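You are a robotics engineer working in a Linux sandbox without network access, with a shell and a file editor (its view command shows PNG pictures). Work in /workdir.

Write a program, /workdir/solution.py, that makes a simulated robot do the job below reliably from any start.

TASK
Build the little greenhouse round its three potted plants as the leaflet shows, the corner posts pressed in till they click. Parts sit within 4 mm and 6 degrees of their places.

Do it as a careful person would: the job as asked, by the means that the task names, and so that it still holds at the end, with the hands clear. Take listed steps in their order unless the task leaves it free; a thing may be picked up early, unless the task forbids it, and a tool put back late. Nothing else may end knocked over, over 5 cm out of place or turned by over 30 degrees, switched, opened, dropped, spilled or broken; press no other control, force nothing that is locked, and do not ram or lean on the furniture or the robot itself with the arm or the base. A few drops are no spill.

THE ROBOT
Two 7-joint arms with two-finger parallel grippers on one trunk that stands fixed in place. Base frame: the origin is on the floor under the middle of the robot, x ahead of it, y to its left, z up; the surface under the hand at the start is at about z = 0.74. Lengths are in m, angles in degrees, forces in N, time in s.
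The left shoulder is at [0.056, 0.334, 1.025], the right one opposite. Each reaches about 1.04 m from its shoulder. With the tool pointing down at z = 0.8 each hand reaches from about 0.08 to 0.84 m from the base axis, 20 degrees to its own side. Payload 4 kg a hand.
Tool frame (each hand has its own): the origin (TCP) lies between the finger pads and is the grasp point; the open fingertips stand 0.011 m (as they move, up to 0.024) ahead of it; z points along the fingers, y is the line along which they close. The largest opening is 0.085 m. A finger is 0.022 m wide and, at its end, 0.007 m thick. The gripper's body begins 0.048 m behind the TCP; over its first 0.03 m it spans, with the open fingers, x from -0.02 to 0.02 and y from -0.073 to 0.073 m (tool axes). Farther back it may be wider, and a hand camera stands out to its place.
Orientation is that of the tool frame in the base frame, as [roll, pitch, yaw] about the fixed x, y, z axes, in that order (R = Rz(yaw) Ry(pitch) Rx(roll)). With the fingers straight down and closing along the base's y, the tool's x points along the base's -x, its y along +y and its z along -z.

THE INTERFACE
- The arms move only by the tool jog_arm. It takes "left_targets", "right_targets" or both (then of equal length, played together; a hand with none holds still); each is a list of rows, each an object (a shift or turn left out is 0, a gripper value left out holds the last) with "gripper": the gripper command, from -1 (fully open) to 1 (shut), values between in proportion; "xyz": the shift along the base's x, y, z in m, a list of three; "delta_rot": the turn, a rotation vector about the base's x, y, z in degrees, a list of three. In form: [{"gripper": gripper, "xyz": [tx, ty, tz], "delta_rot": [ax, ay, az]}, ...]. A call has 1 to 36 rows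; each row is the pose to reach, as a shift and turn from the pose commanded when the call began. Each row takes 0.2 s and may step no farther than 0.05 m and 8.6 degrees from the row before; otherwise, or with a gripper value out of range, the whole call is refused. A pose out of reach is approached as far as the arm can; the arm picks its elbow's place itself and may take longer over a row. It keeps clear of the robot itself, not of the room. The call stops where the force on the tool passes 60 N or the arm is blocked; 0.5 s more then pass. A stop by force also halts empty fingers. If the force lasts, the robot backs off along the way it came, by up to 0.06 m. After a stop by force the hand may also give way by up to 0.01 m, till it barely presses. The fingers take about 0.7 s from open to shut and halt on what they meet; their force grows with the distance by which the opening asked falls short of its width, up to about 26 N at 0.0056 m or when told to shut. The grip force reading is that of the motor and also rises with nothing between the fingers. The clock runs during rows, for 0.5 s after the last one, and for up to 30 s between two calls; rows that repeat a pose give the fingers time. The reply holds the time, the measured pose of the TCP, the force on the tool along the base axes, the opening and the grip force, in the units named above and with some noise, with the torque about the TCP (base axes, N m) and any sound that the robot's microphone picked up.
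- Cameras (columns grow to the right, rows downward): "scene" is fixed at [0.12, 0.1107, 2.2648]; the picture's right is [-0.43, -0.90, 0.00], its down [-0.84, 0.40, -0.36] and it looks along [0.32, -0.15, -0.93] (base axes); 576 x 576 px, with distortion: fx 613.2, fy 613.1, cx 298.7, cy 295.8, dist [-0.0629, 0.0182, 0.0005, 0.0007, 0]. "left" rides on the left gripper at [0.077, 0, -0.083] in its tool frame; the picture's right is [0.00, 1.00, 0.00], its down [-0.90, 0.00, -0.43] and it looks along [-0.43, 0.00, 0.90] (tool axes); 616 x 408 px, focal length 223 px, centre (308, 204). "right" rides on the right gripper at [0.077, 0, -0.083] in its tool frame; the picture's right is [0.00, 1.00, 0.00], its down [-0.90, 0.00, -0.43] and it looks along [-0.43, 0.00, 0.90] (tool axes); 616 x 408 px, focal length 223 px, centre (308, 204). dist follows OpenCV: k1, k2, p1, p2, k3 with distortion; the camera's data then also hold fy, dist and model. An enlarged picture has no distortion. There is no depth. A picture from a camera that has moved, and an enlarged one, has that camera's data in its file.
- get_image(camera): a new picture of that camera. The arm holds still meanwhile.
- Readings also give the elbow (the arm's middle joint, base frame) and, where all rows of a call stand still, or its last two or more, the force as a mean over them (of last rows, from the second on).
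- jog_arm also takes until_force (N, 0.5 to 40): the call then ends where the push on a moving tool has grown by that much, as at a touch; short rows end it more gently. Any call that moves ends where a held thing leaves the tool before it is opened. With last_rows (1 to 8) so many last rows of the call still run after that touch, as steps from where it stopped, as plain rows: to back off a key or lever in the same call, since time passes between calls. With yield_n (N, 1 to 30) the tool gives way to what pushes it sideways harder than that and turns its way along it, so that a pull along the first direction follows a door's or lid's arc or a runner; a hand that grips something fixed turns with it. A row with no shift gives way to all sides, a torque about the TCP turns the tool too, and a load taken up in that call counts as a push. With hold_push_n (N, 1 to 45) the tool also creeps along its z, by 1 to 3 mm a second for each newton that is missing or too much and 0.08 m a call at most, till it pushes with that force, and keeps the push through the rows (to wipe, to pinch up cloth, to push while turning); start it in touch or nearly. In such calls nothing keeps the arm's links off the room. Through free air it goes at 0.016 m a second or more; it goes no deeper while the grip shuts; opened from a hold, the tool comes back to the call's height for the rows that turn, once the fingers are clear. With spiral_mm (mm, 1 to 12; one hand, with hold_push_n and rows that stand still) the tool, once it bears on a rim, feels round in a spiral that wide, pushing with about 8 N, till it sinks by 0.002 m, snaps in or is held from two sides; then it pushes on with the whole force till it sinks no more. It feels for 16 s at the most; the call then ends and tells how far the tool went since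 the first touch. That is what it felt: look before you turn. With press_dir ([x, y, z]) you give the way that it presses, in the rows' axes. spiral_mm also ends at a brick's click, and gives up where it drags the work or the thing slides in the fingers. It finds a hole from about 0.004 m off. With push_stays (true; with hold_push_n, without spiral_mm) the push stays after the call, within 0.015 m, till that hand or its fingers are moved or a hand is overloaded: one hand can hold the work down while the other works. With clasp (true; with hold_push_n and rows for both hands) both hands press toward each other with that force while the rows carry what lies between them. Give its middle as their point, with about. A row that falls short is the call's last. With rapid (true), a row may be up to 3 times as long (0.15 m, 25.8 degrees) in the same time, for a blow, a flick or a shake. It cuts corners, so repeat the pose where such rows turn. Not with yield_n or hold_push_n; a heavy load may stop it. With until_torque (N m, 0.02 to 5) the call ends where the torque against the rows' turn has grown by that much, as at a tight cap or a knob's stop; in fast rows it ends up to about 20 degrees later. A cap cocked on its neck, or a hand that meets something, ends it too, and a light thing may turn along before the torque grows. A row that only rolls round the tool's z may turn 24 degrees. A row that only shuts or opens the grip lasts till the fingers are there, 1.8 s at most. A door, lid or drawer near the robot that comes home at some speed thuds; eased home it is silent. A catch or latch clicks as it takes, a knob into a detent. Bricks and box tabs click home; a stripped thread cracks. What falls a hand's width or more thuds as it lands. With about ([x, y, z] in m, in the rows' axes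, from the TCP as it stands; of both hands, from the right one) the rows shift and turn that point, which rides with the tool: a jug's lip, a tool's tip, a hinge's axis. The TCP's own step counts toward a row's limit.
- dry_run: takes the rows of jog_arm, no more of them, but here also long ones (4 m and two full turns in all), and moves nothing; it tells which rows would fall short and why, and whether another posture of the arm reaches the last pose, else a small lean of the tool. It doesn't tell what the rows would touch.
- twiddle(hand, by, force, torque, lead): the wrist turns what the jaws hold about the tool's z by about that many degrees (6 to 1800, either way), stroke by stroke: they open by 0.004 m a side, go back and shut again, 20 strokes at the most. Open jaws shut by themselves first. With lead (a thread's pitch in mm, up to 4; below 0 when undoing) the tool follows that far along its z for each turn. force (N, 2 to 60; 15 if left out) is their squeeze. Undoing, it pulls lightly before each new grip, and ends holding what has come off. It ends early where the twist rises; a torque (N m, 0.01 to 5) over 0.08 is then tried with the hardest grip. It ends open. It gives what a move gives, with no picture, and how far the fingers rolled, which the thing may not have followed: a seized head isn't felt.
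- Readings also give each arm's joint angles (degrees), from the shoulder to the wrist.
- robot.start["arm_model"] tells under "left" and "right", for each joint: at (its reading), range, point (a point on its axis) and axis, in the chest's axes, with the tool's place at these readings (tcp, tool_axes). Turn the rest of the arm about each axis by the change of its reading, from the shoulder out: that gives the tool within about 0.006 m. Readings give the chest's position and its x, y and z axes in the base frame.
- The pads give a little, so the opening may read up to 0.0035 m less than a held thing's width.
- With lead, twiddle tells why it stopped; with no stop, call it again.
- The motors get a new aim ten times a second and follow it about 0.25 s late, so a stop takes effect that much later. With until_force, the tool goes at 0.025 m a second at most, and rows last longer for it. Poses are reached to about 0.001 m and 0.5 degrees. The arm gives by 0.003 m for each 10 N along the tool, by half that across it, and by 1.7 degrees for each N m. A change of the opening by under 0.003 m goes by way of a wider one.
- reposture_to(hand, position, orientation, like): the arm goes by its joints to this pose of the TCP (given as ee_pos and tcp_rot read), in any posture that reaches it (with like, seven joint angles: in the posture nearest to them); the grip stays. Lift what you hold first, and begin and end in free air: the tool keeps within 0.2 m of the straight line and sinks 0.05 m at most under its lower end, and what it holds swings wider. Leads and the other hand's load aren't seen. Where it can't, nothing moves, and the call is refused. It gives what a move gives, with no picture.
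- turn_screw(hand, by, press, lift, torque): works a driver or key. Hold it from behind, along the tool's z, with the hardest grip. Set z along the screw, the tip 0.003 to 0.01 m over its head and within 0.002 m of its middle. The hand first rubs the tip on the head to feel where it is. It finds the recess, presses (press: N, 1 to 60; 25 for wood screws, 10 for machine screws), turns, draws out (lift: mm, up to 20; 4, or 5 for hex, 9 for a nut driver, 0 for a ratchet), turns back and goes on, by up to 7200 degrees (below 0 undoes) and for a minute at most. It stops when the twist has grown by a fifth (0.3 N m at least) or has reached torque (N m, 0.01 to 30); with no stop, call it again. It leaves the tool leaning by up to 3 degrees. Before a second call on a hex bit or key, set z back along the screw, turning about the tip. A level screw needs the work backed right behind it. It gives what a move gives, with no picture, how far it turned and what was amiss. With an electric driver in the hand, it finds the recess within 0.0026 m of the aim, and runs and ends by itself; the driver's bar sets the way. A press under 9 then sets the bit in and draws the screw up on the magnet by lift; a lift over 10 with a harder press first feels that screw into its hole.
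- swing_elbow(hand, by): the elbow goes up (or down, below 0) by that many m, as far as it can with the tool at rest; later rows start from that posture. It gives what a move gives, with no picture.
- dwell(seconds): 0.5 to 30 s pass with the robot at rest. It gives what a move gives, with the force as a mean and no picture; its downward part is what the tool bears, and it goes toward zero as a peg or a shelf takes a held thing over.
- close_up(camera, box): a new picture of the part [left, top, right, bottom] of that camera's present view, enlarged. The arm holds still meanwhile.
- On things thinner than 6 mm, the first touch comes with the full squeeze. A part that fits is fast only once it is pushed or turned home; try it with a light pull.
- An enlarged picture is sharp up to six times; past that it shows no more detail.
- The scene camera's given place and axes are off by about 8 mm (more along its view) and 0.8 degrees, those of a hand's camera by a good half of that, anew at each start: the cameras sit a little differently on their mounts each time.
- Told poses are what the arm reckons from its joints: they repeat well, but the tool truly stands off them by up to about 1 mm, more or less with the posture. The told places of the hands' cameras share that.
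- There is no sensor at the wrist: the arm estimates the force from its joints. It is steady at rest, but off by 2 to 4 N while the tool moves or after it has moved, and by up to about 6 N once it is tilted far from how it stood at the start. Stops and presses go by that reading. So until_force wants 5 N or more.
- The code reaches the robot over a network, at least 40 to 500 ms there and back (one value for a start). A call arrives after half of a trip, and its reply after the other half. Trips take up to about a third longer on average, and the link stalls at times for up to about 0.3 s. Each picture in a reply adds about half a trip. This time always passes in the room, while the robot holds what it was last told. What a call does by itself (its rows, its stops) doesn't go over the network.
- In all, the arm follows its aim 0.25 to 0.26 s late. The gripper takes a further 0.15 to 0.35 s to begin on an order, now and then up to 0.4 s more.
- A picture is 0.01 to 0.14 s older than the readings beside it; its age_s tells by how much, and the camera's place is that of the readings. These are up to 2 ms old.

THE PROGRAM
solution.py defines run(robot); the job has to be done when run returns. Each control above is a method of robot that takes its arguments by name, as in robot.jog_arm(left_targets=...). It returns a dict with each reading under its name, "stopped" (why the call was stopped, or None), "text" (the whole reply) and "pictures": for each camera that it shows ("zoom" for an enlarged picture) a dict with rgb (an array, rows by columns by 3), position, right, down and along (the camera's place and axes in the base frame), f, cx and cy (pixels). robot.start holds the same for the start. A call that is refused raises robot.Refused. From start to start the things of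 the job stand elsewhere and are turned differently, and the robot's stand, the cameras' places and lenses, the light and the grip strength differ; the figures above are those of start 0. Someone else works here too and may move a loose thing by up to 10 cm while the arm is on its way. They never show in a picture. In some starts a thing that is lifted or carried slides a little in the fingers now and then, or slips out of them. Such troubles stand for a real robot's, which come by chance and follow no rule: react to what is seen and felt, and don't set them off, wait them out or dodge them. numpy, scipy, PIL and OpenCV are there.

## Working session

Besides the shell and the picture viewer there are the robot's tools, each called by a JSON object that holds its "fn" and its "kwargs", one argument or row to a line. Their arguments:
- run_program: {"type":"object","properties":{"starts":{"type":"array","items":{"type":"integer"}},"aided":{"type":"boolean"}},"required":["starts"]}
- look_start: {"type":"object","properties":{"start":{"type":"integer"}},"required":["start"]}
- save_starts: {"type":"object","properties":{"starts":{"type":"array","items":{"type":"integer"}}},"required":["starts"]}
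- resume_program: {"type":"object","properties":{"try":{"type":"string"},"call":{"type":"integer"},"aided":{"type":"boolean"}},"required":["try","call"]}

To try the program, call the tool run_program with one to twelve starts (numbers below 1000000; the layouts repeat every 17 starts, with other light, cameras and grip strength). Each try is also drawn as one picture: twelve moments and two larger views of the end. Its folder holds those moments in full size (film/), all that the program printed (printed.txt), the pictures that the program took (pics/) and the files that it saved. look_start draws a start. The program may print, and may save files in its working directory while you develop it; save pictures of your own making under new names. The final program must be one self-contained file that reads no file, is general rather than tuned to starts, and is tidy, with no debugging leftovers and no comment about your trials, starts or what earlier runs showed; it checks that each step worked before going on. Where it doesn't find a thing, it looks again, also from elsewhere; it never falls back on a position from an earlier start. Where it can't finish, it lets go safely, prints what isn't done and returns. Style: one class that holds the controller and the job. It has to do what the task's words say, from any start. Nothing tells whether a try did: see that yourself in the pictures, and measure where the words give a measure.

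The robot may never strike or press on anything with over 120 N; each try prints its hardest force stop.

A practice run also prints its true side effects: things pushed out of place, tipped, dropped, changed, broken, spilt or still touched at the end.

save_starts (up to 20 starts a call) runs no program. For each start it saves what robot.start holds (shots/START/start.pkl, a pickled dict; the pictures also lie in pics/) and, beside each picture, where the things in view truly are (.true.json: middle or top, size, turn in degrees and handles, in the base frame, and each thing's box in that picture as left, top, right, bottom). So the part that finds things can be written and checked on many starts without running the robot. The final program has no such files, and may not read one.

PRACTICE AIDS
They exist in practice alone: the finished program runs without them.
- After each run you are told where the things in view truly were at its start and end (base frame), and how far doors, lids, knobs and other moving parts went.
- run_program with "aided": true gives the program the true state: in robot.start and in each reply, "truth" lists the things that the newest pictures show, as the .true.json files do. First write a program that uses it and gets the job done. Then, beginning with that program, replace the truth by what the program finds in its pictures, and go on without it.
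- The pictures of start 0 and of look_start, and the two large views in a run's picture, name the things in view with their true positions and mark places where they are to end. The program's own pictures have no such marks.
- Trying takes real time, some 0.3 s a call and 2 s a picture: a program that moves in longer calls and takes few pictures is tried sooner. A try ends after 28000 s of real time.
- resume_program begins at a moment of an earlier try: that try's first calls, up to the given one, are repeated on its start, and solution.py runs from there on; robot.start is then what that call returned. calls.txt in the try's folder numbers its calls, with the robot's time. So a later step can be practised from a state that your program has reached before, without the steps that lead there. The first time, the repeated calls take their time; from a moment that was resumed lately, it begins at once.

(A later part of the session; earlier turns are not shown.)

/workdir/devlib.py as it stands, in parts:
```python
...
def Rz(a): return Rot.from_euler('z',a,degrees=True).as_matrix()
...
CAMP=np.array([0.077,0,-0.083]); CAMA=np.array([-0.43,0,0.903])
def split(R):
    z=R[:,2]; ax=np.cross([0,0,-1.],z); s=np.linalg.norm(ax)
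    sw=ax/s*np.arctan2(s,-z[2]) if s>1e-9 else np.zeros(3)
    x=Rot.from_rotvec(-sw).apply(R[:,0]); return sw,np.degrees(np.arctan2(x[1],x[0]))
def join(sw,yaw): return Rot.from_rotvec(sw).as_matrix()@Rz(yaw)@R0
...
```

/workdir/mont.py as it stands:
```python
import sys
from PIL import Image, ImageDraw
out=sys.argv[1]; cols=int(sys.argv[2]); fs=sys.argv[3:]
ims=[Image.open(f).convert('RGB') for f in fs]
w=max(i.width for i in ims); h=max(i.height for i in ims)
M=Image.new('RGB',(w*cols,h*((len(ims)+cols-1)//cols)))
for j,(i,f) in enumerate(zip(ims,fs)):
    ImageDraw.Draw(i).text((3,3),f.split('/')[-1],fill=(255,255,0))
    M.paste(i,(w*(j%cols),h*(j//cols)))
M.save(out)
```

```bash
cd /workdir; head -64 runs/004_start4/printed.txt | cut -c1-230; cd runs/004_start4; python3 ../../mont.py ../../v/a.png 3 Lbase0.png Lbase3.png Lbase5.png post0.png post1.png post2.png rack0.png rack1.png rack2.png roof0.png roof1.png roof2.png
```

```text
r to [ 0.4  -0.33  1.05] err [-0.1 -0.3 -0.4] [0.2 0.2 0.1] F [-1.1, 1.7, 0.2] gap 0.0853 q [-12.   6. -12. 100.   1.  75.  -1.] elb [0.0979, -0.3431, 1.4441] None
l to [0.45 0.33 1.05] err [ 0.1 -0.2  0.1] [-0.1  0.2  0.1] F [1.2, -0.9, 0.2] gap 0.0853 q [-20.  14. -24.  92.   6.  76.  -6.] elb [0.1482, 0.3678, 1.4351] None
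l to [ 0.5923 -0.015   0.8983] err [ 0.2 -0.3  0. ] [0.  0.1 0. ] F [-1.3, -0.6, 0.8] gap 0.0853 q [ 32.  40. -15.  83.  39.  44. -67.] elb [0.294, 0.1921, 1.3462] None
   Lbase0 [173, 115, 441, 292] 512.4 [ 0.077   0.0004 -0.0843] [-0.4315  0.0003  0.9022] [-0.0005  1.     -0.0006]
l to [ 0.6555 -0.015   0.8988] err [-0.7  0.3 -0.5] [0. 0. 0.] F [0.1, -1.4, -0.1] gap 0.0853 q [ 25.  64. -25.  29.  22.  89. -36.] elb [0.4058, 0.1768, 1.21] None
   Lbase1 [174, 114, 442, 292] 511.0 [ 0.0765  0.0006 -0.0843] [-0.4311 -0.0011  0.9023] [-0.0007  1.      0.0009]
l to [0.625  0.0177 0.8983] err [0.  0.4 0. ] [-0.2   0.09 -0.24] F [-0.6, -1.5, -0.6] gap 0.0853 q [ -6.  59. -56.  66.  27.  60.  52.] elb [0.416, 0.374, 1.2458] None
   Lbase2 [173, 115, 441, 292] 512.4 [ 0.0784  0.0005 -0.0837] [-0.4313  0.0018  0.9022] [ 0.0021  1.     -0.001 ]
l to [0.625  0.0644 0.8785] err [-0.4 -0.4 -0. ] [-0.1  -0.14 -0.06] F [0.9, 0.1, 0.2] gap 0.0853 q [-25.  70. -68.  78.  22.  47.  67.] elb [0.4129, 0.5019, 1.177] None
   Lbase3 [174, 115, 441, 293] 511.0 [ 0.0776  0.0003 -0.0834] [-0.4309  0.0018  0.9024] [ 0.0017  1.     -0.0011]
l to [ 0.6276 -0.0105  0.9019] err [-0.3 -0.2  0.4] [0.14 0.04 0.12] F [0.2, -1.4, 0.2] gap 0.0853 q [ 36.  57.  -0.  41.  10.  83. -97.] elb [0.352, 0.1291, 1.2519] None
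   Lbase4 [174, 115, 441, 292] 513.9 [ 0.0768  0.0002 -0.0839] [-0.4313 -0.0022  0.9021] [-0.0021  1.      0.0014]
l to [ 0.5256 -0.015   0.8629] err [-0.3  0.4  0.3] [-0.   0.1  0.1] F [-1.2, -1.9, 0.4] gap 0.0853 q [ 97.  59.  61. 116.  -7.  -4. -60.] elb [0.025, -0.033, 1.2349] None
   Lbase5 [174, 115, 442, 292] 512.4 [ 0.0773  0.0006 -0.084 ] [-0.431  -0.0005  0.9024] [0.0004 1.     0.0007]
l to [0.6015 0.0085 0.8283] err [0.1 0.5 0.5] [ 0.2  -0.06 -0.22] F [-0.4, -1.4, -0.6] gap 0.0853 q [ 13.  45. -23.  92.  23.  22.  -1.] elb [0.3521, 0.2698, 1.322] None
   Lbase6 [123, 80, 493, 326] 369.8 [ 0.0774  0.001  -0.0835] [-0.4327  0.0016  0.9015] [ 0.0009  1.     -0.0013]
l to [0.55 0.25 1.  ] err [ 0.3 -0.7  0.4] [0.18 0.1  0.08] F [-0.9, -1.2, -0.8] gap 0.0853 q [  5.  14.  -9. 106.  13.  37. -23.] elb [0.1569, 0.3271, 1.434] None
l to [0.6995 0.25   0.9073] err [0.2 0.5 0.1] [0.18 0.1  0.08] F [-2.0, -2.9, 0.7] gap 0.0853 q [  5.  37.  -7.  86.  15.  33. -20.] elb [0.3141, 0.3141, 1.36] None
   post0 [258, 170, 360, 237] 1346.4 [ 0.077   0.0007 -0.0847] [-0.4312 -0.0007  0.9023] [-0.0011  1.      0.0002]
l to [0.6643 0.25   0.9051] err [-0.3 -0.2  1.1] [-0.1   0.3  -0.27] F [-1.6, -2.8, 0.9] gap 0.0853 q [ 37.  40.  33. 127.   4. -40. -26.] elb [0.283, 0.17, 1.3439] None
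   post1 [256, 170, 358, 237] 1346.4 [ 0.0774  0.0005 -0.0839] [-0.4311 -0.0014  0.9024] [-0.0008  1.      0.0012]
   rack1 [124, 167, 425, 366] 456.3 [ 0.0773  0.0005 -0.0838] [-0.4314 -0.0015  0.9022] [-0.0009  1.      0.0013]
l to [0.6273 0.28   0.9423] err [-0.4  0.5  0.9] [ 0.09 -0.2   0.14] F [0.8, -1.1, -0.3] gap 0.0853 q [  1.  26.  -8. 100.  13.  30. -17.] elb [0.2429, 0.333, 1.404] None
   rack0 [166, 109, 450, 298] 481.3 [ 0.0767  0.0007 -0.0841] [-0.4325  0.0002  0.9017] [-0.0001  1.     -0.0002]
l to [0.66   0.4054 0.9225] err [-0.1 -0.4  0.8] [-0.1  0.  -0.1] F [1.1, 0.8, -1.4] gap 0.0853 q [-44.  79. -62.  38.   2.  95. 102.] elb [0.3522, 0.6201, 1.1121] None
   rack2 [180, 120, 434, 289] 538.2 [ 0.0781  0.0006 -0.0827] [-0.4318  0.0021  0.902 ] [ 0.0025  1.     -0.0012]
   post2 [143, 214, 324, 334] 758.0 [ 0.0781  0.0006 -0.0828] [-0.4322  0.0021  0.9019] [ 0.0027  1.     -0.0011]
l to [0.4569 0.28   0.8623] err [-0.2  0.1  0.1] [ 0.09 -0.1   0.04] F [-0.2, -1.8, 0.5] gap 0.0853 q [ 22.  18.  14. 136.  -5.   2.  -4.] elb [0.185, 0.286, 1.4241] None
   roof0 [174, 115, 441, 292] 513.9 [ 0.0769  0.0011 -0.0842] [-0.4315 -0.0005  0.9021] [-0.001   1.      0.0001]
l to [0.5564 0.28   0.9   ] err [0.1 0.5 0.3] [-0.1  -0.1  -0.17] F [0.1, -0.1, -0.4] gap 0.0853 q [10. 44. 10. 71. -8. 81.  1.] elb [0.349, 0.2841, 1.328] None
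   roof1 [201, 133, 415, 274] 641.7 [ 0.076   0.0009 -0.0836] [-0.4312 -0.0011  0.9023] [-0.0003  1.      0.0012]
l to [0.49   0.4537 0.8475] err [-0.6 -0.1  0. ] [-0.1  -0.24  0.06] F [-0.5, 0.6, 0.2] gap 0.0853 q [-59.  72. -32.  70. -22.  89. 134.] elb [0.259, 0.6769, 1.156] None
   roof2 [236, 157, 379, 251] 960.4 [ 0.0783  0.     -0.0825] [-0.4319  0.0021  0.9019] [ 0.0021  1.     -0.0013]
l to [0.45 0.4  1.05] err [-0.4  0.4  0.8] [ 0.2 -0.2  0.2] F [0.8, 0.4, -1.0] gap 0.0853 q [-14.  12.  -5.  92.   1.  76.   9.] elb [0.146, 0.3581, 1.4359] None
r to [ 0.5923 -0.015   0.8983] err [-0.  0.  0.] [-0.18 -0.1   0.22] F [-2.6, 0.7, 1.6] gap 0.0853 q [ 34.  37.  -6.  88.  31.  39. -60.] elb [0.2732, -0.1899, 1.36] None
   Rbase0 [173, 115, 441, 292] 512.4 [ 0.0735  0.0004 -0.0798] [-0.4305 -0.0012  0.9026] [-0.0016  1.      0.0005]
r to [ 0.6555 -0.015   0.8988] err [0.2 0.4 0.1] [0. 0. 0.] F [-2.7, -0.6, 1.6] gap 0.0853 q [ 24.  60. -14.  36.  12.  85. -32.] elb [0.395, -0.187, 1.2362] None
   Rbase1 [174, 115, 441, 292] 513.9 [ 0.0739  0.0002 -0.0785] [-0.432   0.0005  0.9018] [-0.0009  1.     -0.001 ]
r to [ 0.625  -0.0477  0.8983] err [ 0.1 -0.3  0.2] [-0.1  -0.09 -0.04] F [-2.6, -0.3, 1.5] gap 0.0853 q [ -6.  55. -48.  69.  17.  58.  60.] elb [0.398, -0.376, 1.2711] None
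   Rbase2 [174, 114, 441, 292] 511.0 [ 0.075  -0.0015 -0.0789] [-0.4293 -0.002   0.9032] [-0.0019  1.      0.0013]
r to [ 0.625  -0.0944  0.8785] err [0.3 0.2 0.2] [-0.1  -0.21  0.09] F [-1.6, 0.1, 0.3] gap 0.0853 q [-26.  65. -60.  78.  10.  48.  77.] elb [0.3989, -0.504, 1.2051] None
   Rbase3 [173, 115, 441, 292] 512.4 [ 0.0748 -0.0016 -0.0791] [-0.4304 -0.0011  0.9027] [-0.002   1.      0.0003]
r to [ 0.6276 -0.0195  0.9019] err [-0.5  0.  -0.5] [ 0.01 -0.22  0.13] F [-1.8, 0.2, -0.8] gap 0.0853 q [ 37.  54.  10.  49.   2.  78. -91.] elb [0.3341, -0.1291, 1.273] None
   Rbase4 [174, 115, 442, 292] 512.4 [ 0.0745  0.0013 -0.0789] [-0.4313  0.0011  0.9022] [ 0.0006  1.     -0.0009]
r to [ 0.5256 -0.015   0.8629] err [ 0.  -0.1  0.1] [ 0.06  0.3  -0.22] F [-1.4, -1.6, 2.9] gap 0.0853 q [  99.   64.   69.  121.   40.  -12. -109.] elb [0.012, 0.0458, 1.207] None
   Rbase5 [173, 114, 441, 292] 511.0 [ 0.0736  0.0002 -0.0803] [-0.4307 -0.0005  0.9025] [-0.0007  1.      0.0002]
r to [ 0.6015 -0.0385  0.8283] err [-0.1 -0.4 -0.3] [0.12 0.26 0.03] F [-2.1, -0.1, 0.0] gap 0.0853 q [  51.   48.   45.   97.  108.  -43. -103.] elb [0.2658, -0.0901, 1.3021] None
   Rbase6 [122, 80, 494, 326] 369.2 [ 0.0742 -0.0009 -0.0796] [-0.4305 -0.0012  0.9026] [-0.0012  1.      0.0007]
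r to [ 0.55 -0.3   1.  ] err [-0.9 -0.5 -0.6] [0.18 0.   0.18] F [-2.3, -0.7, 0.8] gap 0.0853 q [  62.   28.   82.  110.  134.  -49. -140.] elb [0.1638, -0.157, 1.3941] None
r to [ 0.6391 -0.366   0.8833] err [-0.2 -0.3 -0.3] [-0.09  0.2   0.16] F [-2.9, 1.7, -1.4] gap 0.0853 q [  32.   43.   59.  103.  112.  -44. -120.] elb [0.3132, -0.1819, 1.3269] None
   frame0 [175, 116, 439, 290] 520.2 [ 0.0733  0.0001 -0.08  ] [-0.4302 -0.0001  0.9027] [-0.0009  1.     -0.0003]
r to [ 0.5555 -0.366   0.859 ] err [13.9 -0.4  4.1] [0.  6.3 0. ] F [-1.9, -1.8, 2.8] gap 0.0853 q [ 13.  45.  30. 145.  19. -70. -21.] elb [0.3549, -0.2688, 1.3192] None
    ['right hand out of reach, approached as far as the arm can: row 7 (row 7: joint 4 at its end (1 is at the shoulder); short by 0.014 m and 6.0 degrees)', "right joints allow a turn about the tool's z of: [310.0, -200.0]"]
   frame1 [187, 123, 427, 282] 572.1 [ 0.0737 -0.     -0.0803] [-0.4342 -0.001   0.9009] [-0.001   1.      0.0006]
r to [ 0.638  -0.2726  0.8779] err [-0.6 -0.   0. ] [-0.07 -0.09 -0.22] F [-1.3, -1.6, 1.0] gap 0.0853 q [ 65.  82.  86.  80. -31.  61. -71.] elb [0.2471, 0.0439, 1.0741] None
   frame2 [191, 127, 423, 280] 592.0 [ 0.0741  0.0015 -0.0794] [-0.432   0.0006  0.9019] [0.0017 1.     0.0002]
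r to [ 0.672  -0.3712  0.9169] err [-0.3 -0.8  0.5] [ 0.   -0.1   0.02] F [-3.0, -0.3, 0.5] gap 0.0853 q [ 27.  60.  70.  60. -46.  85. -62.] elb [0.3919, -0.173, 1.23] None
   frame3 [192, 127, 423, 281] 590.7 [ 0.0743  0.0014 -0.0789] [-0.4302  0.001   0.9027] [ 0.0002  1.     -0.0009]
r to [ 0.5 -0.2  1. ] err [-1.1  0.8 -0.2] [0.09 0.   0.24] F [-0.9, -1.1, 0.4] gap 0.0853 q [ 82.  18.  76. 114. -21.  38.   4.] elb [0.0878, -0.1959, 1.4232] None
r to [ 0.4409 -0.047   0.8673] err [-0.7 -0.2 -0.2] [0. 0. 0.] F [-1.5, -0.4, 1.0] gap 0.0853 q [ 89.  38.  59. 118. -39.  25.  -8.] elb [0.0749, -0.07, 1.3549] None
   pots0 [207, 136, 408, 269] 683.3 [ 0.0736  0.0005 -0.0795] [-0.4331 -0.002   0.9014] [-0.0001  1.      0.0022]
r to [ 0.5209 -0.047   0.8822] err [0.1 0.4 0.4] [-0.1   0.2  -0.07] F [-1.7, -1.3, -1.4] gap 0.0853 q [ 46.  54.  44.  64. -37.  90.  -6.] elb [0.302, -0.0859, 1.2671] None
   pots1 [217, 143, 399, 263] 754.6 [ 0.0739  0.0001 -0.0783] [-0.4312 -0.002   0.9023] [-0.0012  1.      0.0018]
r to [ 0.4227 -0.1359  0.8311] err [21.6 19.7 11.4] [-9.42 20.47 -4.4 ] F [-1.5, 1.0, 0.5] gap 0.0853 q [-42.  63. -62. 138.  -9. -20.  67.] elb [0.3299, -0.586, 1.221] stopped in row 13 (right hand): the arm was blocked (upper ar
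```

View /workdir/v/a.png

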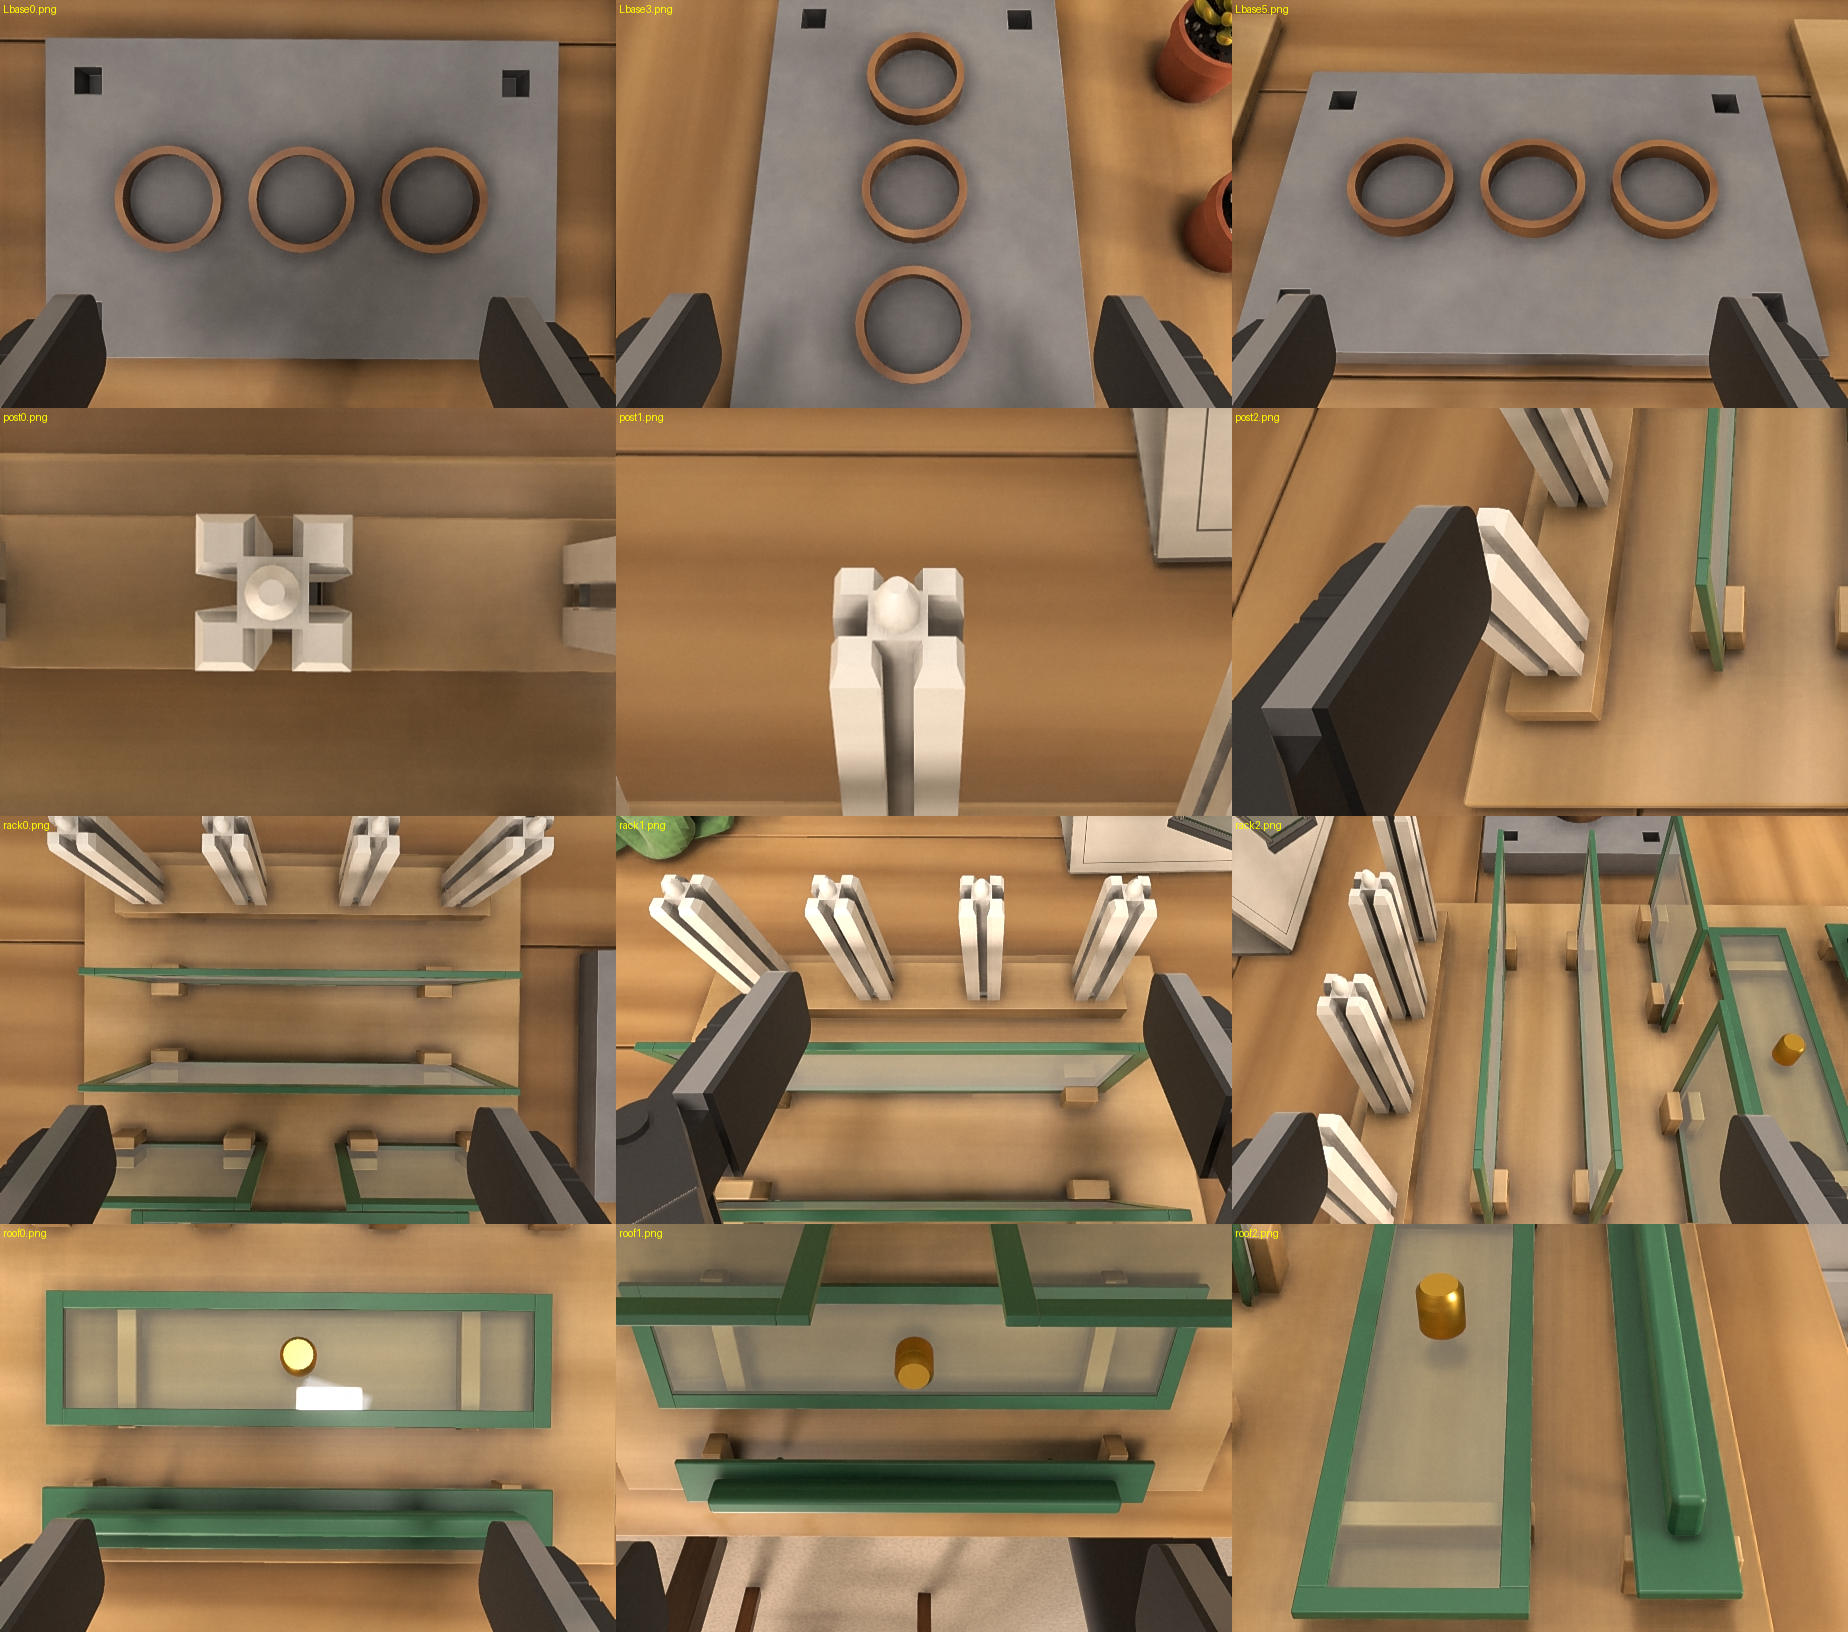

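```bash
cd /workdir && cat > kin.py <<'EOF'
import numpy as np,pickle,re
from scipy.spatial.transform import Rotation as Rot
from devlib import *
def rodr(a,t):
    K=np.array([[0,-a[2],a[1]],[a[2],0,-a[0]],[-a[1],a[0],0]]); return np.eye(3)+np.sin(t)*K+(1-np.cos(t))*K@K
class Arm:
    def __init__(s,start,h):
        m=start['arm_model'][h]; c=np.array(start['chest position'])
        s.q0=np.radians(m['at']); s.pt=np.array(m['point'])+c; s.ax=np.array(m['axis']); s.ax/=np.linalg.norm(s.ax,axis=1)[:,None]
        s.tcp=np.array(m['tcp'])+c; s.R=Rot.from_matrix(np.array(m['tool_axes']).T).as_matrix(); s.lim=np.radians(m['range'])
    def fk(s,q):
        R=np.eye(3);t=np.zeros(3);P=[];A=[]
        for i in range(7):
            P.append(R@s.pt[i]+t);A.append(R@s.ax[i])
            Q=rodr(s.ax[i],q[i]-s.q0[i]); t=t+R@(s.pt[i]-Q@s.pt[i]); R=R@Q
        p=R@s.tcp+t;P=np.array(P);A=np.array(A)
        return p,R@s.R,P,np.vstack([np.cross(A,p-P).T,A.T])
    def step(s,q,p,R,it=6,w=None,qn=None,k=0):
        for _ in range(it):
            a,B,P,J=s.fk(q); e=np.r_[p-a,Rot.from_matrix(R@B.T).as_rotvec()]
            Ji=J.T@np.linalg.inv(J@J.T+1e-5*np.eye(6))
            dq=Ji@e
            if k: dq+=k*(np.eye(7)-Ji@J)@(qn-q)
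            q=np.clip(q+dq,s.lim[:,0],s.lim[:,1])
        return q
if __name__=='__main__':
    st=pickle.load(open('shots/4/start.pkl','rb')); A={h[0]:Arm(st,h) for h in('left','right')}
    last={}
    for l in open('runs/004_start4/printed.txt'):
        m=re.match(r'([lr]) to .* q \[([^\]]*)\]',l)
        if not m: continue
        h=m[1]; q=np.radians([float(x) for x in m[2].split()])
        if h in last:
            a=A[h]; p0,Ra,_,_=a.fk(last[h]); p,R,_,_=a.fk(q); s0,y0=split(Ra); s1,y1=split(R); x=last[h]
            for t in np.linspace(0,1,31)[1:]: x=a.step(x,p0+(p-p0)*t,join(s0+(s1-s0)*t,y0+(y1-y0)*t),3)
            print(h,np.degrees(q).round(),np.degrees(x-q).round())
        last[h]=q
EOF
python3 kin.py
```

```text
l [ 32.  40. -15.  83.  39.  44. -67.] [ 1. -0.  1.  0. -1. -0.  1.]
l [ 25.  64. -25.  29.  22.  89. -36.] [-0.  0. -1. -0.  1.  0. -0.]
l [ -6.  59. -56.  66.  27.  60.  52.] [ 0. -0.  0.  0. -0. -0.  0.]
l [-25.  70. -68.  78.  22.  47.  67.] [-0.  0. -0. -0.  0.  0. -0.]
l [ 36.  57.  -0.  41.  10.  83. -97.] [-0.  0. -1. -0.  0.  0. -0.]
l [ 97.  59.  61. 116.  -7.  -4. -60.] [  4.   7.  10.   0.  75.  -7. -79.]
l [ 13.  45. -23.  92.  23.  22.  -1.] [-1.  0. -2. -0.  3.  0. -3.]
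l [  5.  14.  -9. 106.  13.  37. -23.] [-1.  0. -1. -0.  0.  0. -0.]
l [  5.  37.  -7.  86.  15.  33. -20.] [-0.  0. -0. -0.  0.  0. -0.]
l [ 37.  40.  33. 127.   4. -40. -26.] [ 1.  0.  2.  0.  1. -0. -2.]
l [  1.  26.  -8. 100.  13.  30. -17.] [-1.  0. -2. -0.  2.  0. -2.]
l [-44.  79. -62.  38.   2.  95. 102.] [ 0. -0.  1.  0. -1. -0.  0.]
l [ 22.  18.  14. 136.  -5.   2.  -4.] [-0. -0. -0. -0.  1. -0. -1.]
l [10. 44. 10. 71. -8. 81.  1.] [ 0.  0.  0.  0. -0.  0.  0.]
l [-59.  72. -32.  70. -22.  89. 134.] [ 0. -0.  1.  0. -1.  0.  0.]
l [-14.  12.  -5.  92.   1.  76.   9.] [-1.  0. -1. -0.  0.  0. -0.]
r [ 34.  37.  -6.  88.  31.  39. -60.] [-0.  0. -1. -0.  1.  0. -0.]
r [ 24.  60. -14.  36.  12.  85. -32.] [-1.  0. -3. -0.  3.  0. -1.]
r [ -6.  55. -48.  69.  17.  58.  60.] [ 0. -0.  0.  0. -1. -0.  0.]
r [-26.  65. -60.  78.  10.  48.  77.] [-0.  0. -0. -0.  1.  0. -0.]
r [ 37.  54.  10.  49.   2.  78. -91.] [-0. -0. -1. -0.  0.  0. -0.]
r [  99.   64.   69.  121.   40.  -12. -109.] [-0. -0. -0. -0. -2.  0.  2.]
r [  51.   48.   45.   97.  108.  -43. -103.] [-0. -0. -0. -0.  0.  0. -0.]
r [  62.   28.   82.  110.  134.  -49. -140.] [ 0.  0.  1.  0. -1. -0.  0.]
r [  32.   43.   59.  103.  112.  -44. -120.] [ 0.  0.  0.  0. -0. -0.  0.]
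r [ 13.  45.  30. 145.  19. -70. -21.] [ 17.  11.  27.   0.   9.  -9. -22.]
r [ 65.  82.  86.  80. -31.  61. -71.] [ 0.  0.  0.  0. -1.  0.  0.]
r [ 27.  60.  70.  60. -46.  85. -62.] [ 0.  0.  0.  0. -0.  0.  0.]
r [ 82.  18.  76. 114. -21.  38.   4.] [-1. -1. -1. -0.  1. -0. -1.]
r [ 89.  38.  59. 118. -39.  25.  -8.] [-0. -0. -0. -0.  0. -0. -0.]
r [ 46.  54.  44.  64. -37.  90.  -6.] [ 1.  0.  1.  0. -1.  0.  1.]
r [-42.  63. -62. 138.  -9. -20.  67.] [  55.  -22.   81.    2. -102.   83.   90.]
```

```bash
cd /workdir && cat > cal0.py <<'EOF'
import numpy as np,pickle,cv2,sys
from scipy.optimize import least_squares
from scipy.spatial.transform import Rotation as Rot
from devlib import *
pics=pickle.load(open('runs/004_start4/pics.pkl','rb'))
MODE=sys.argv[1] if len(sys.argv)>1 else 'cam'
def cam(P,off):
    Rc=Rot.from_matrix(np.array([P['right'],P['down'],P['along']]).T).as_matrix(); c=np.array(P['position'])
    if MODE=='tcp':
        p,R=P['tool']; c=p+R@CAMP; a=np.radians(25.5); Rc=R@np.array([[0,1,0],[-np.cos(a),0,-np.sin(a)],[-np.sin(a),0,np.cos(a)]]).T
    return c+Rc@off[:3],Rc@Rot.from_rotvec(off[3:]).as_matrix()
def proj(P,off,X):
    c,Rc=cam(P,off); d=(X-c)@Rc; return d[:,:2]/d[:,2:]*P['f']+[P['cx'],P['cy']]
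def seg(a,b,n):
    a=np.array(a,float);b=np.array(b,float);t=(np.arange(n)[:,None]+.5)/n*.9+.05; return a+(b-a)*t,np.tile((b-a)/np.linalg.norm(b-a),(n,1))
def rect(x,y,w,h,z,n):
    c=[(x-w,y-h,z),(x+w,y-h,z),(x+w,y+h,z),(x-w,y+h,z)]; return [seg(c[i],c[(i+1)%4],n) for i in range(4)]
def circ(x,y,r,z,n):
    a=np.arange(n)*2*np.pi/n; return [(np.c_[x+r*np.cos(a),y+r*np.sin(a),z+0*a],np.c_[-np.sin(a),np.cos(a),0*a])]
def model(g):
    x,y,yaw,z,W,L,a,b,s,sp,ro,ri,h=g
    E=rect(0,0,W,L,0,25)
    for i in(-1,1):
        for j in(-1,1): E+=rect(i*a,j*b,s,s,0,5)
    for i in(-1,0,1): E+=circ(0,i*sp,ro,h,30)+circ(0,i*sp,ri,h,30)
    X=np.vstack([e[0] for e in E]);T=np.vstack([e[1] for e in E]); R=Rz(np.degrees(yaw))
    return X@R.T+[x,y,z],T@R.T
def search(P,uv,n,w):
    im=P['im']; t=np.c_[-n[:,1],n[:,0]]; s=np.arange(-w-1,w+1.01,.5)
    pr=0
    for k in(-1.5,0,1.5):
        q=(uv[:,None]+n[:,None]*s[None,:,None]+t[:,None]*k).astype('f4'); pr=pr+cv2.remap(im,q[...,0],q[...,1],cv2.INTER_LINEAR,borderMode=cv2.BORDER_REPLICATE)/3
    g=np.linalg.norm(pr[:,2:]-pr[:,:-2],axis=2); s=s[1:-1]
    i=np.argmax(g[:,1:-1]*np.exp(-.5*(s[1:-1]/w)**2),1)+1; r=np.arange(len(i))
    a,b,c=g[r,i-1],g[r,i],g[r,i+1]; ok=(b>=a)&(b>=c)&(b>5)&(uv[:,0]>3)&(uv[:,0]<612)&(uv[:,1]>3)&(uv[:,1]<404)
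    return s[i]+.5*np.clip((a-c)/(2*(a-2*b+c)-1e-6),-1,1),ok
for P in pics.values(): P['im']=cv2.GaussianBlur(P['rgb'].astype('f4'),(0,0),.7)
names=[n for n in pics if 'base' in n]
x=np.r_[np.zeros(12),.625,-.015,0,.756,.075,.12,.055,.1,.006,.06,.0235,.02,.008]
def off(x,P): return x[:6] if P['hand']=='left' else x[6:12]
for it,w in enumerate([18,18,14,14,10,8,6,4,3,2,2,2]):
    X,T=model(x[12:]); D=[]
    for nm in names:
        P=pics[nm]; uv=proj(P,off(x,P),X); t=proj(P,off(x,P),X+T*1e-4)-uv; n=np.c_[-t[:,1],t[:,0]]; n/=np.linalg.norm(n,axis=1)[:,None]
        d,ok=search(P,uv,n,w)
        if it<4: ok[100:]=False
        D.append((P,ok,uv[ok]+n[ok]*d[ok,None],n[ok]))
    x0=x.copy()
    def res(x):
        X,T=model(x[12:]); return np.r_[np.concatenate([((proj(P,off(x,P),X[ok])-q)*n).sum(1) for P,ok,q,n in D]),(x-x0)*50]
    x=least_squares(res,x,loss='cauchy',f_scale=w/4,x_scale=1e-3,max_nfev=12).x
print('L',x[:3]*1e3,np.degrees(x[3:6]));print('R',x[6:9]*1e3,np.degrees(x[9:12]));print('x,y,yaw,z,W,L,a,b,s,sp,ro,ri,h',x[12:]*1e3)
X,T=model(x[12:])
for nm,(P,ok,q,n) in zip(names,D):
    def r1(t): return np.r_[((proj(P,off(x,P),X[ok]+t)-q)*n).sum(1)]
    t=least_squares(r1,np.zeros(3),loss='cauchy',f_scale=.5,x_scale=1e-3).x
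    print(nm,ok.sum(),np.median(abs(r1(np.zeros(3)))).round(2),np.median(abs(r1(t))).round(2),(t*1e3).round(2))
    im=cv2.resize(P['rgb'][:,:,::-1],None,fx=2,fy=2)
    for u in proj(P,off(x,P),X): cv2.circle(im,tuple(((u+.5)*2-.5).round().astype(int)),1,(0,255,0),-1)
    cv2.imwrite(f'v/{nm}.png',im)
pickle.dump({'left':x[:6],'right':x[6:12]},open(f'cal4_{MODE}.pkl','wb'))
EOF
python3 cal0.py cam; python3 cal0.py tcp;  python3 cal0.py cam >/dev/null
```

```text
L [3.7069 1.5722 4.2225] [-0.2213  0.1662 -0.437 ]
R [ -0.3085  -1.2112 -16.5506] [-0.3245 -0.1632  0.0522]
x,y,yaw,z,W,L,a,b,s,sp,ro,ri,h [624.3561 -15.7044   1.6743 762.8422  74.8538 119.7225  54.9374  99.9047   6.2866  59.9924  20.1262  20.1272  10.0549]
Lbase0 303 0.41 0.1 [-0.12 -0.21 -0.06]
Lbase1 331 0.12 0.09 [0.04 0.07 0.08]
Lbase2 224 0.08 0.07 [ 0.   -0.01  0.11]
Lbase3 205 0.46 0.11 [0.29 0.27 0.23]
Lbase4 240 0.34 0.14 [0.21 0.07 0.07]
Lbase5 320 0.08 0.07 [ 0.08  0.01 -0.06]
Lbase6 249 0.11 0.07 [0.03 0.05 0.03]
Rbase0 149 0.5 0.16 [-0.93 -0.05  0.02]
Rbase1 279 0.48 0.11 [-0.02 -0.37 -0.02]
Rbase2 197 0.52 0.16 [-0.11  0.62 -0.01]
Rbase3 280 0.11 0.12 [-0.06  0.01  0.07]
Rbase4 93 0.77 0.12 [-1.13 -0.39  0.22]
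Rbase5 127 0.52 0.24 [-0.79 -0.04 -0.42]
Rbase6 240 0.11 0.18 [-0.07  0.03 -0.02]
L [4.2428 1.5249 3.4913] [-0.2115  0.0348 -0.5002]
R [ -1.5489  -1.1503 -11.6827] [-0.2896 -0.041   0.0346]
x,y,yaw,z,W,L,a,b,s,sp,ro,ri,h [625.3282 -15.1799   2.8635 761.9424  75.1169 120.0563  55.1119 100.1949   6.3389  60.1219  20.1648  20.1641  10.1357]
Lbase0 281 0.43 0.15 [-0.15 -0.18 -0.24]
Lbase1 307 0.22 0.16 [-0.18 -0.07 -0.36]
Lbase2 216 0.18 0.12 [ 0.05  0.13 -0.1 ]
Lbase3 212 0.53 0.12 [ 0.11 -0.28  0.54]
Lbase4 238 0.13 0.14 [-0.08  0.    0.06]
Lbase5 307 0.17 0.14 [-0.09 -0.    0.23]
Lbase6 221 0.33 0.12 [0.18 0.08 0.58]
Rbase0 264 0.35 0.1 [-0.09  0.22 -0.1 ]
Rbase1 299 0.13 0.12 [0.12 0.07 0.11]
Rbase2 231 0.23 0.13 [ 0.16 -0.1  -0.06]
Rbase3 260 0.4 0.09 [0.12 0.22 0.15]
Rbase4 239 0.39 0.16 [-0.05 -0.26  0.17]
Rbase5 296 0.28 0.12 [-0.19  0.05 -0.03]
Rbase6 256 0.17 0.12 [-0.09  0.04 -0.29]
```

```bash
cd /workdir && sed -i 's/.756,.075,.12,.055,.1,.006,.06,.0235,.02,.008/.762,.075,.12,.055,.1,.0063,.06,.024,.0201,.010/; s/\[18,18,14,14,10,8,6,4,3,2,2,2\]/[18,18,14,14,4,4,3,3,3,2,2,2]/; s/,(x-x0)\*50\]/,(x-x0)*50,(x-x0)[16:]*(1e6 if it<6 else 0),(x-x0)[15:16]*(1e6 if it<3 else 0)]/' cal0.py && python3 cal0.py tcp;  python3 cal0.py cam; python3 mont.py v/a.png 2 v/Rbase0.png v/Rbase3.png
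```

```text
L [4.253  1.526  3.5164] [-0.2091  0.0329 -0.5032]
R [ -1.5537  -1.1412 -11.6186] [-0.287  -0.0394  0.0364]
x,y,yaw,z,W,L,a,b,s,sp,ro,ri,h [625.3362 -15.184    2.8559 761.9599  75.1048 120.0192  55.0955 100.165    6.336   60.1153  23.8324  20.1628  10.1038]
Lbase0 280 0.4 0.16 [-0.16 -0.17 -0.24]
Lbase1 300 0.21 0.15 [-0.18 -0.07 -0.35]
Lbase2 210 0.18 0.12 [ 0.04  0.12 -0.09]
Lbase3 200 0.55 0.13 [ 0.11 -0.31  0.5 ]
Lbase4 235 0.13 0.15 [-0.08  0.01  0.06]
Lbase5 308 0.18 0.14 [-0.09 -0.01  0.24]
Lbase6 212 0.36 0.13 [0.18 0.07 0.56]
Rbase0 255 0.36 0.11 [-0.1   0.22 -0.08]
Rbase1 290 0.14 0.14 [0.13 0.07 0.11]
Rbase2 239 0.24 0.15 [ 0.16 -0.1  -0.08]
Rbase3 248 0.4 0.09 [0.13 0.24 0.12]
Rbase4 234 0.4 0.16 [-0.03 -0.27  0.18]
Rbase5 280 0.22 0.14 [-0.19  0.05 -0.04]
Rbase6 237 0.17 0.13 [-0.11  0.04 -0.3 ]
L [3.6939 1.6072 4.2482] [-0.2125  0.1702 -0.4257]
R [ -0.314   -1.2285 -16.5143] [-0.3284 -0.1627  0.0633]
x,y,yaw,z,W,L,a,b,s,sp,ro,ri,h [624.3585 -15.707    1.3645 762.848   74.842  119.7072  54.9289  99.8967   6.2932  59.9829  23.778   20.126   10.0367]
Lbase0 295 0.41 0.11 [-0.12 -0.21 -0.05]
Lbase1 324 0.11 0.09 [0.03 0.06 0.08]
Lbase2 228 0.08 0.08 [ 0.01 -0.01  0.09]
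Lbase3 203 0.46 0.12 [0.28 0.23 0.2 ]
Lbase4 233 0.36 0.14 [0.21 0.07 0.08]
Lbase5 312 0.1 0.08 [ 0.08  0.   -0.06]
Lbase6 243 0.12 0.08 [0.03 0.05 0.02]
Rbase0 151 0.52 0.17 [-0.95 -0.05  0.03]
Rbase1 272 0.48 0.13 [-0.01 -0.35  0.01]
Rbase2 186 0.52 0.15 [-0.12  0.62 -0.01]
Rbase3 272 0.13 0.14 [-0.06  0.02  0.07]
Rbase4 86 0.67 0.15 [-1.09 -0.39  0.28]
Rbase5 124 0.53 0.24 [-0.77 -0.05 -0.44]
Rbase6 246 0.11 0.16 [-0.07  0.03 -0.01]
```

```bash
cd /workdir/runs/004_start4; python3 ../../mont.py ../../v/a.png 3 frame0.png frame1.png frame2.png frame3.png pots0.png pots1.png
```

```text
(no output)
```

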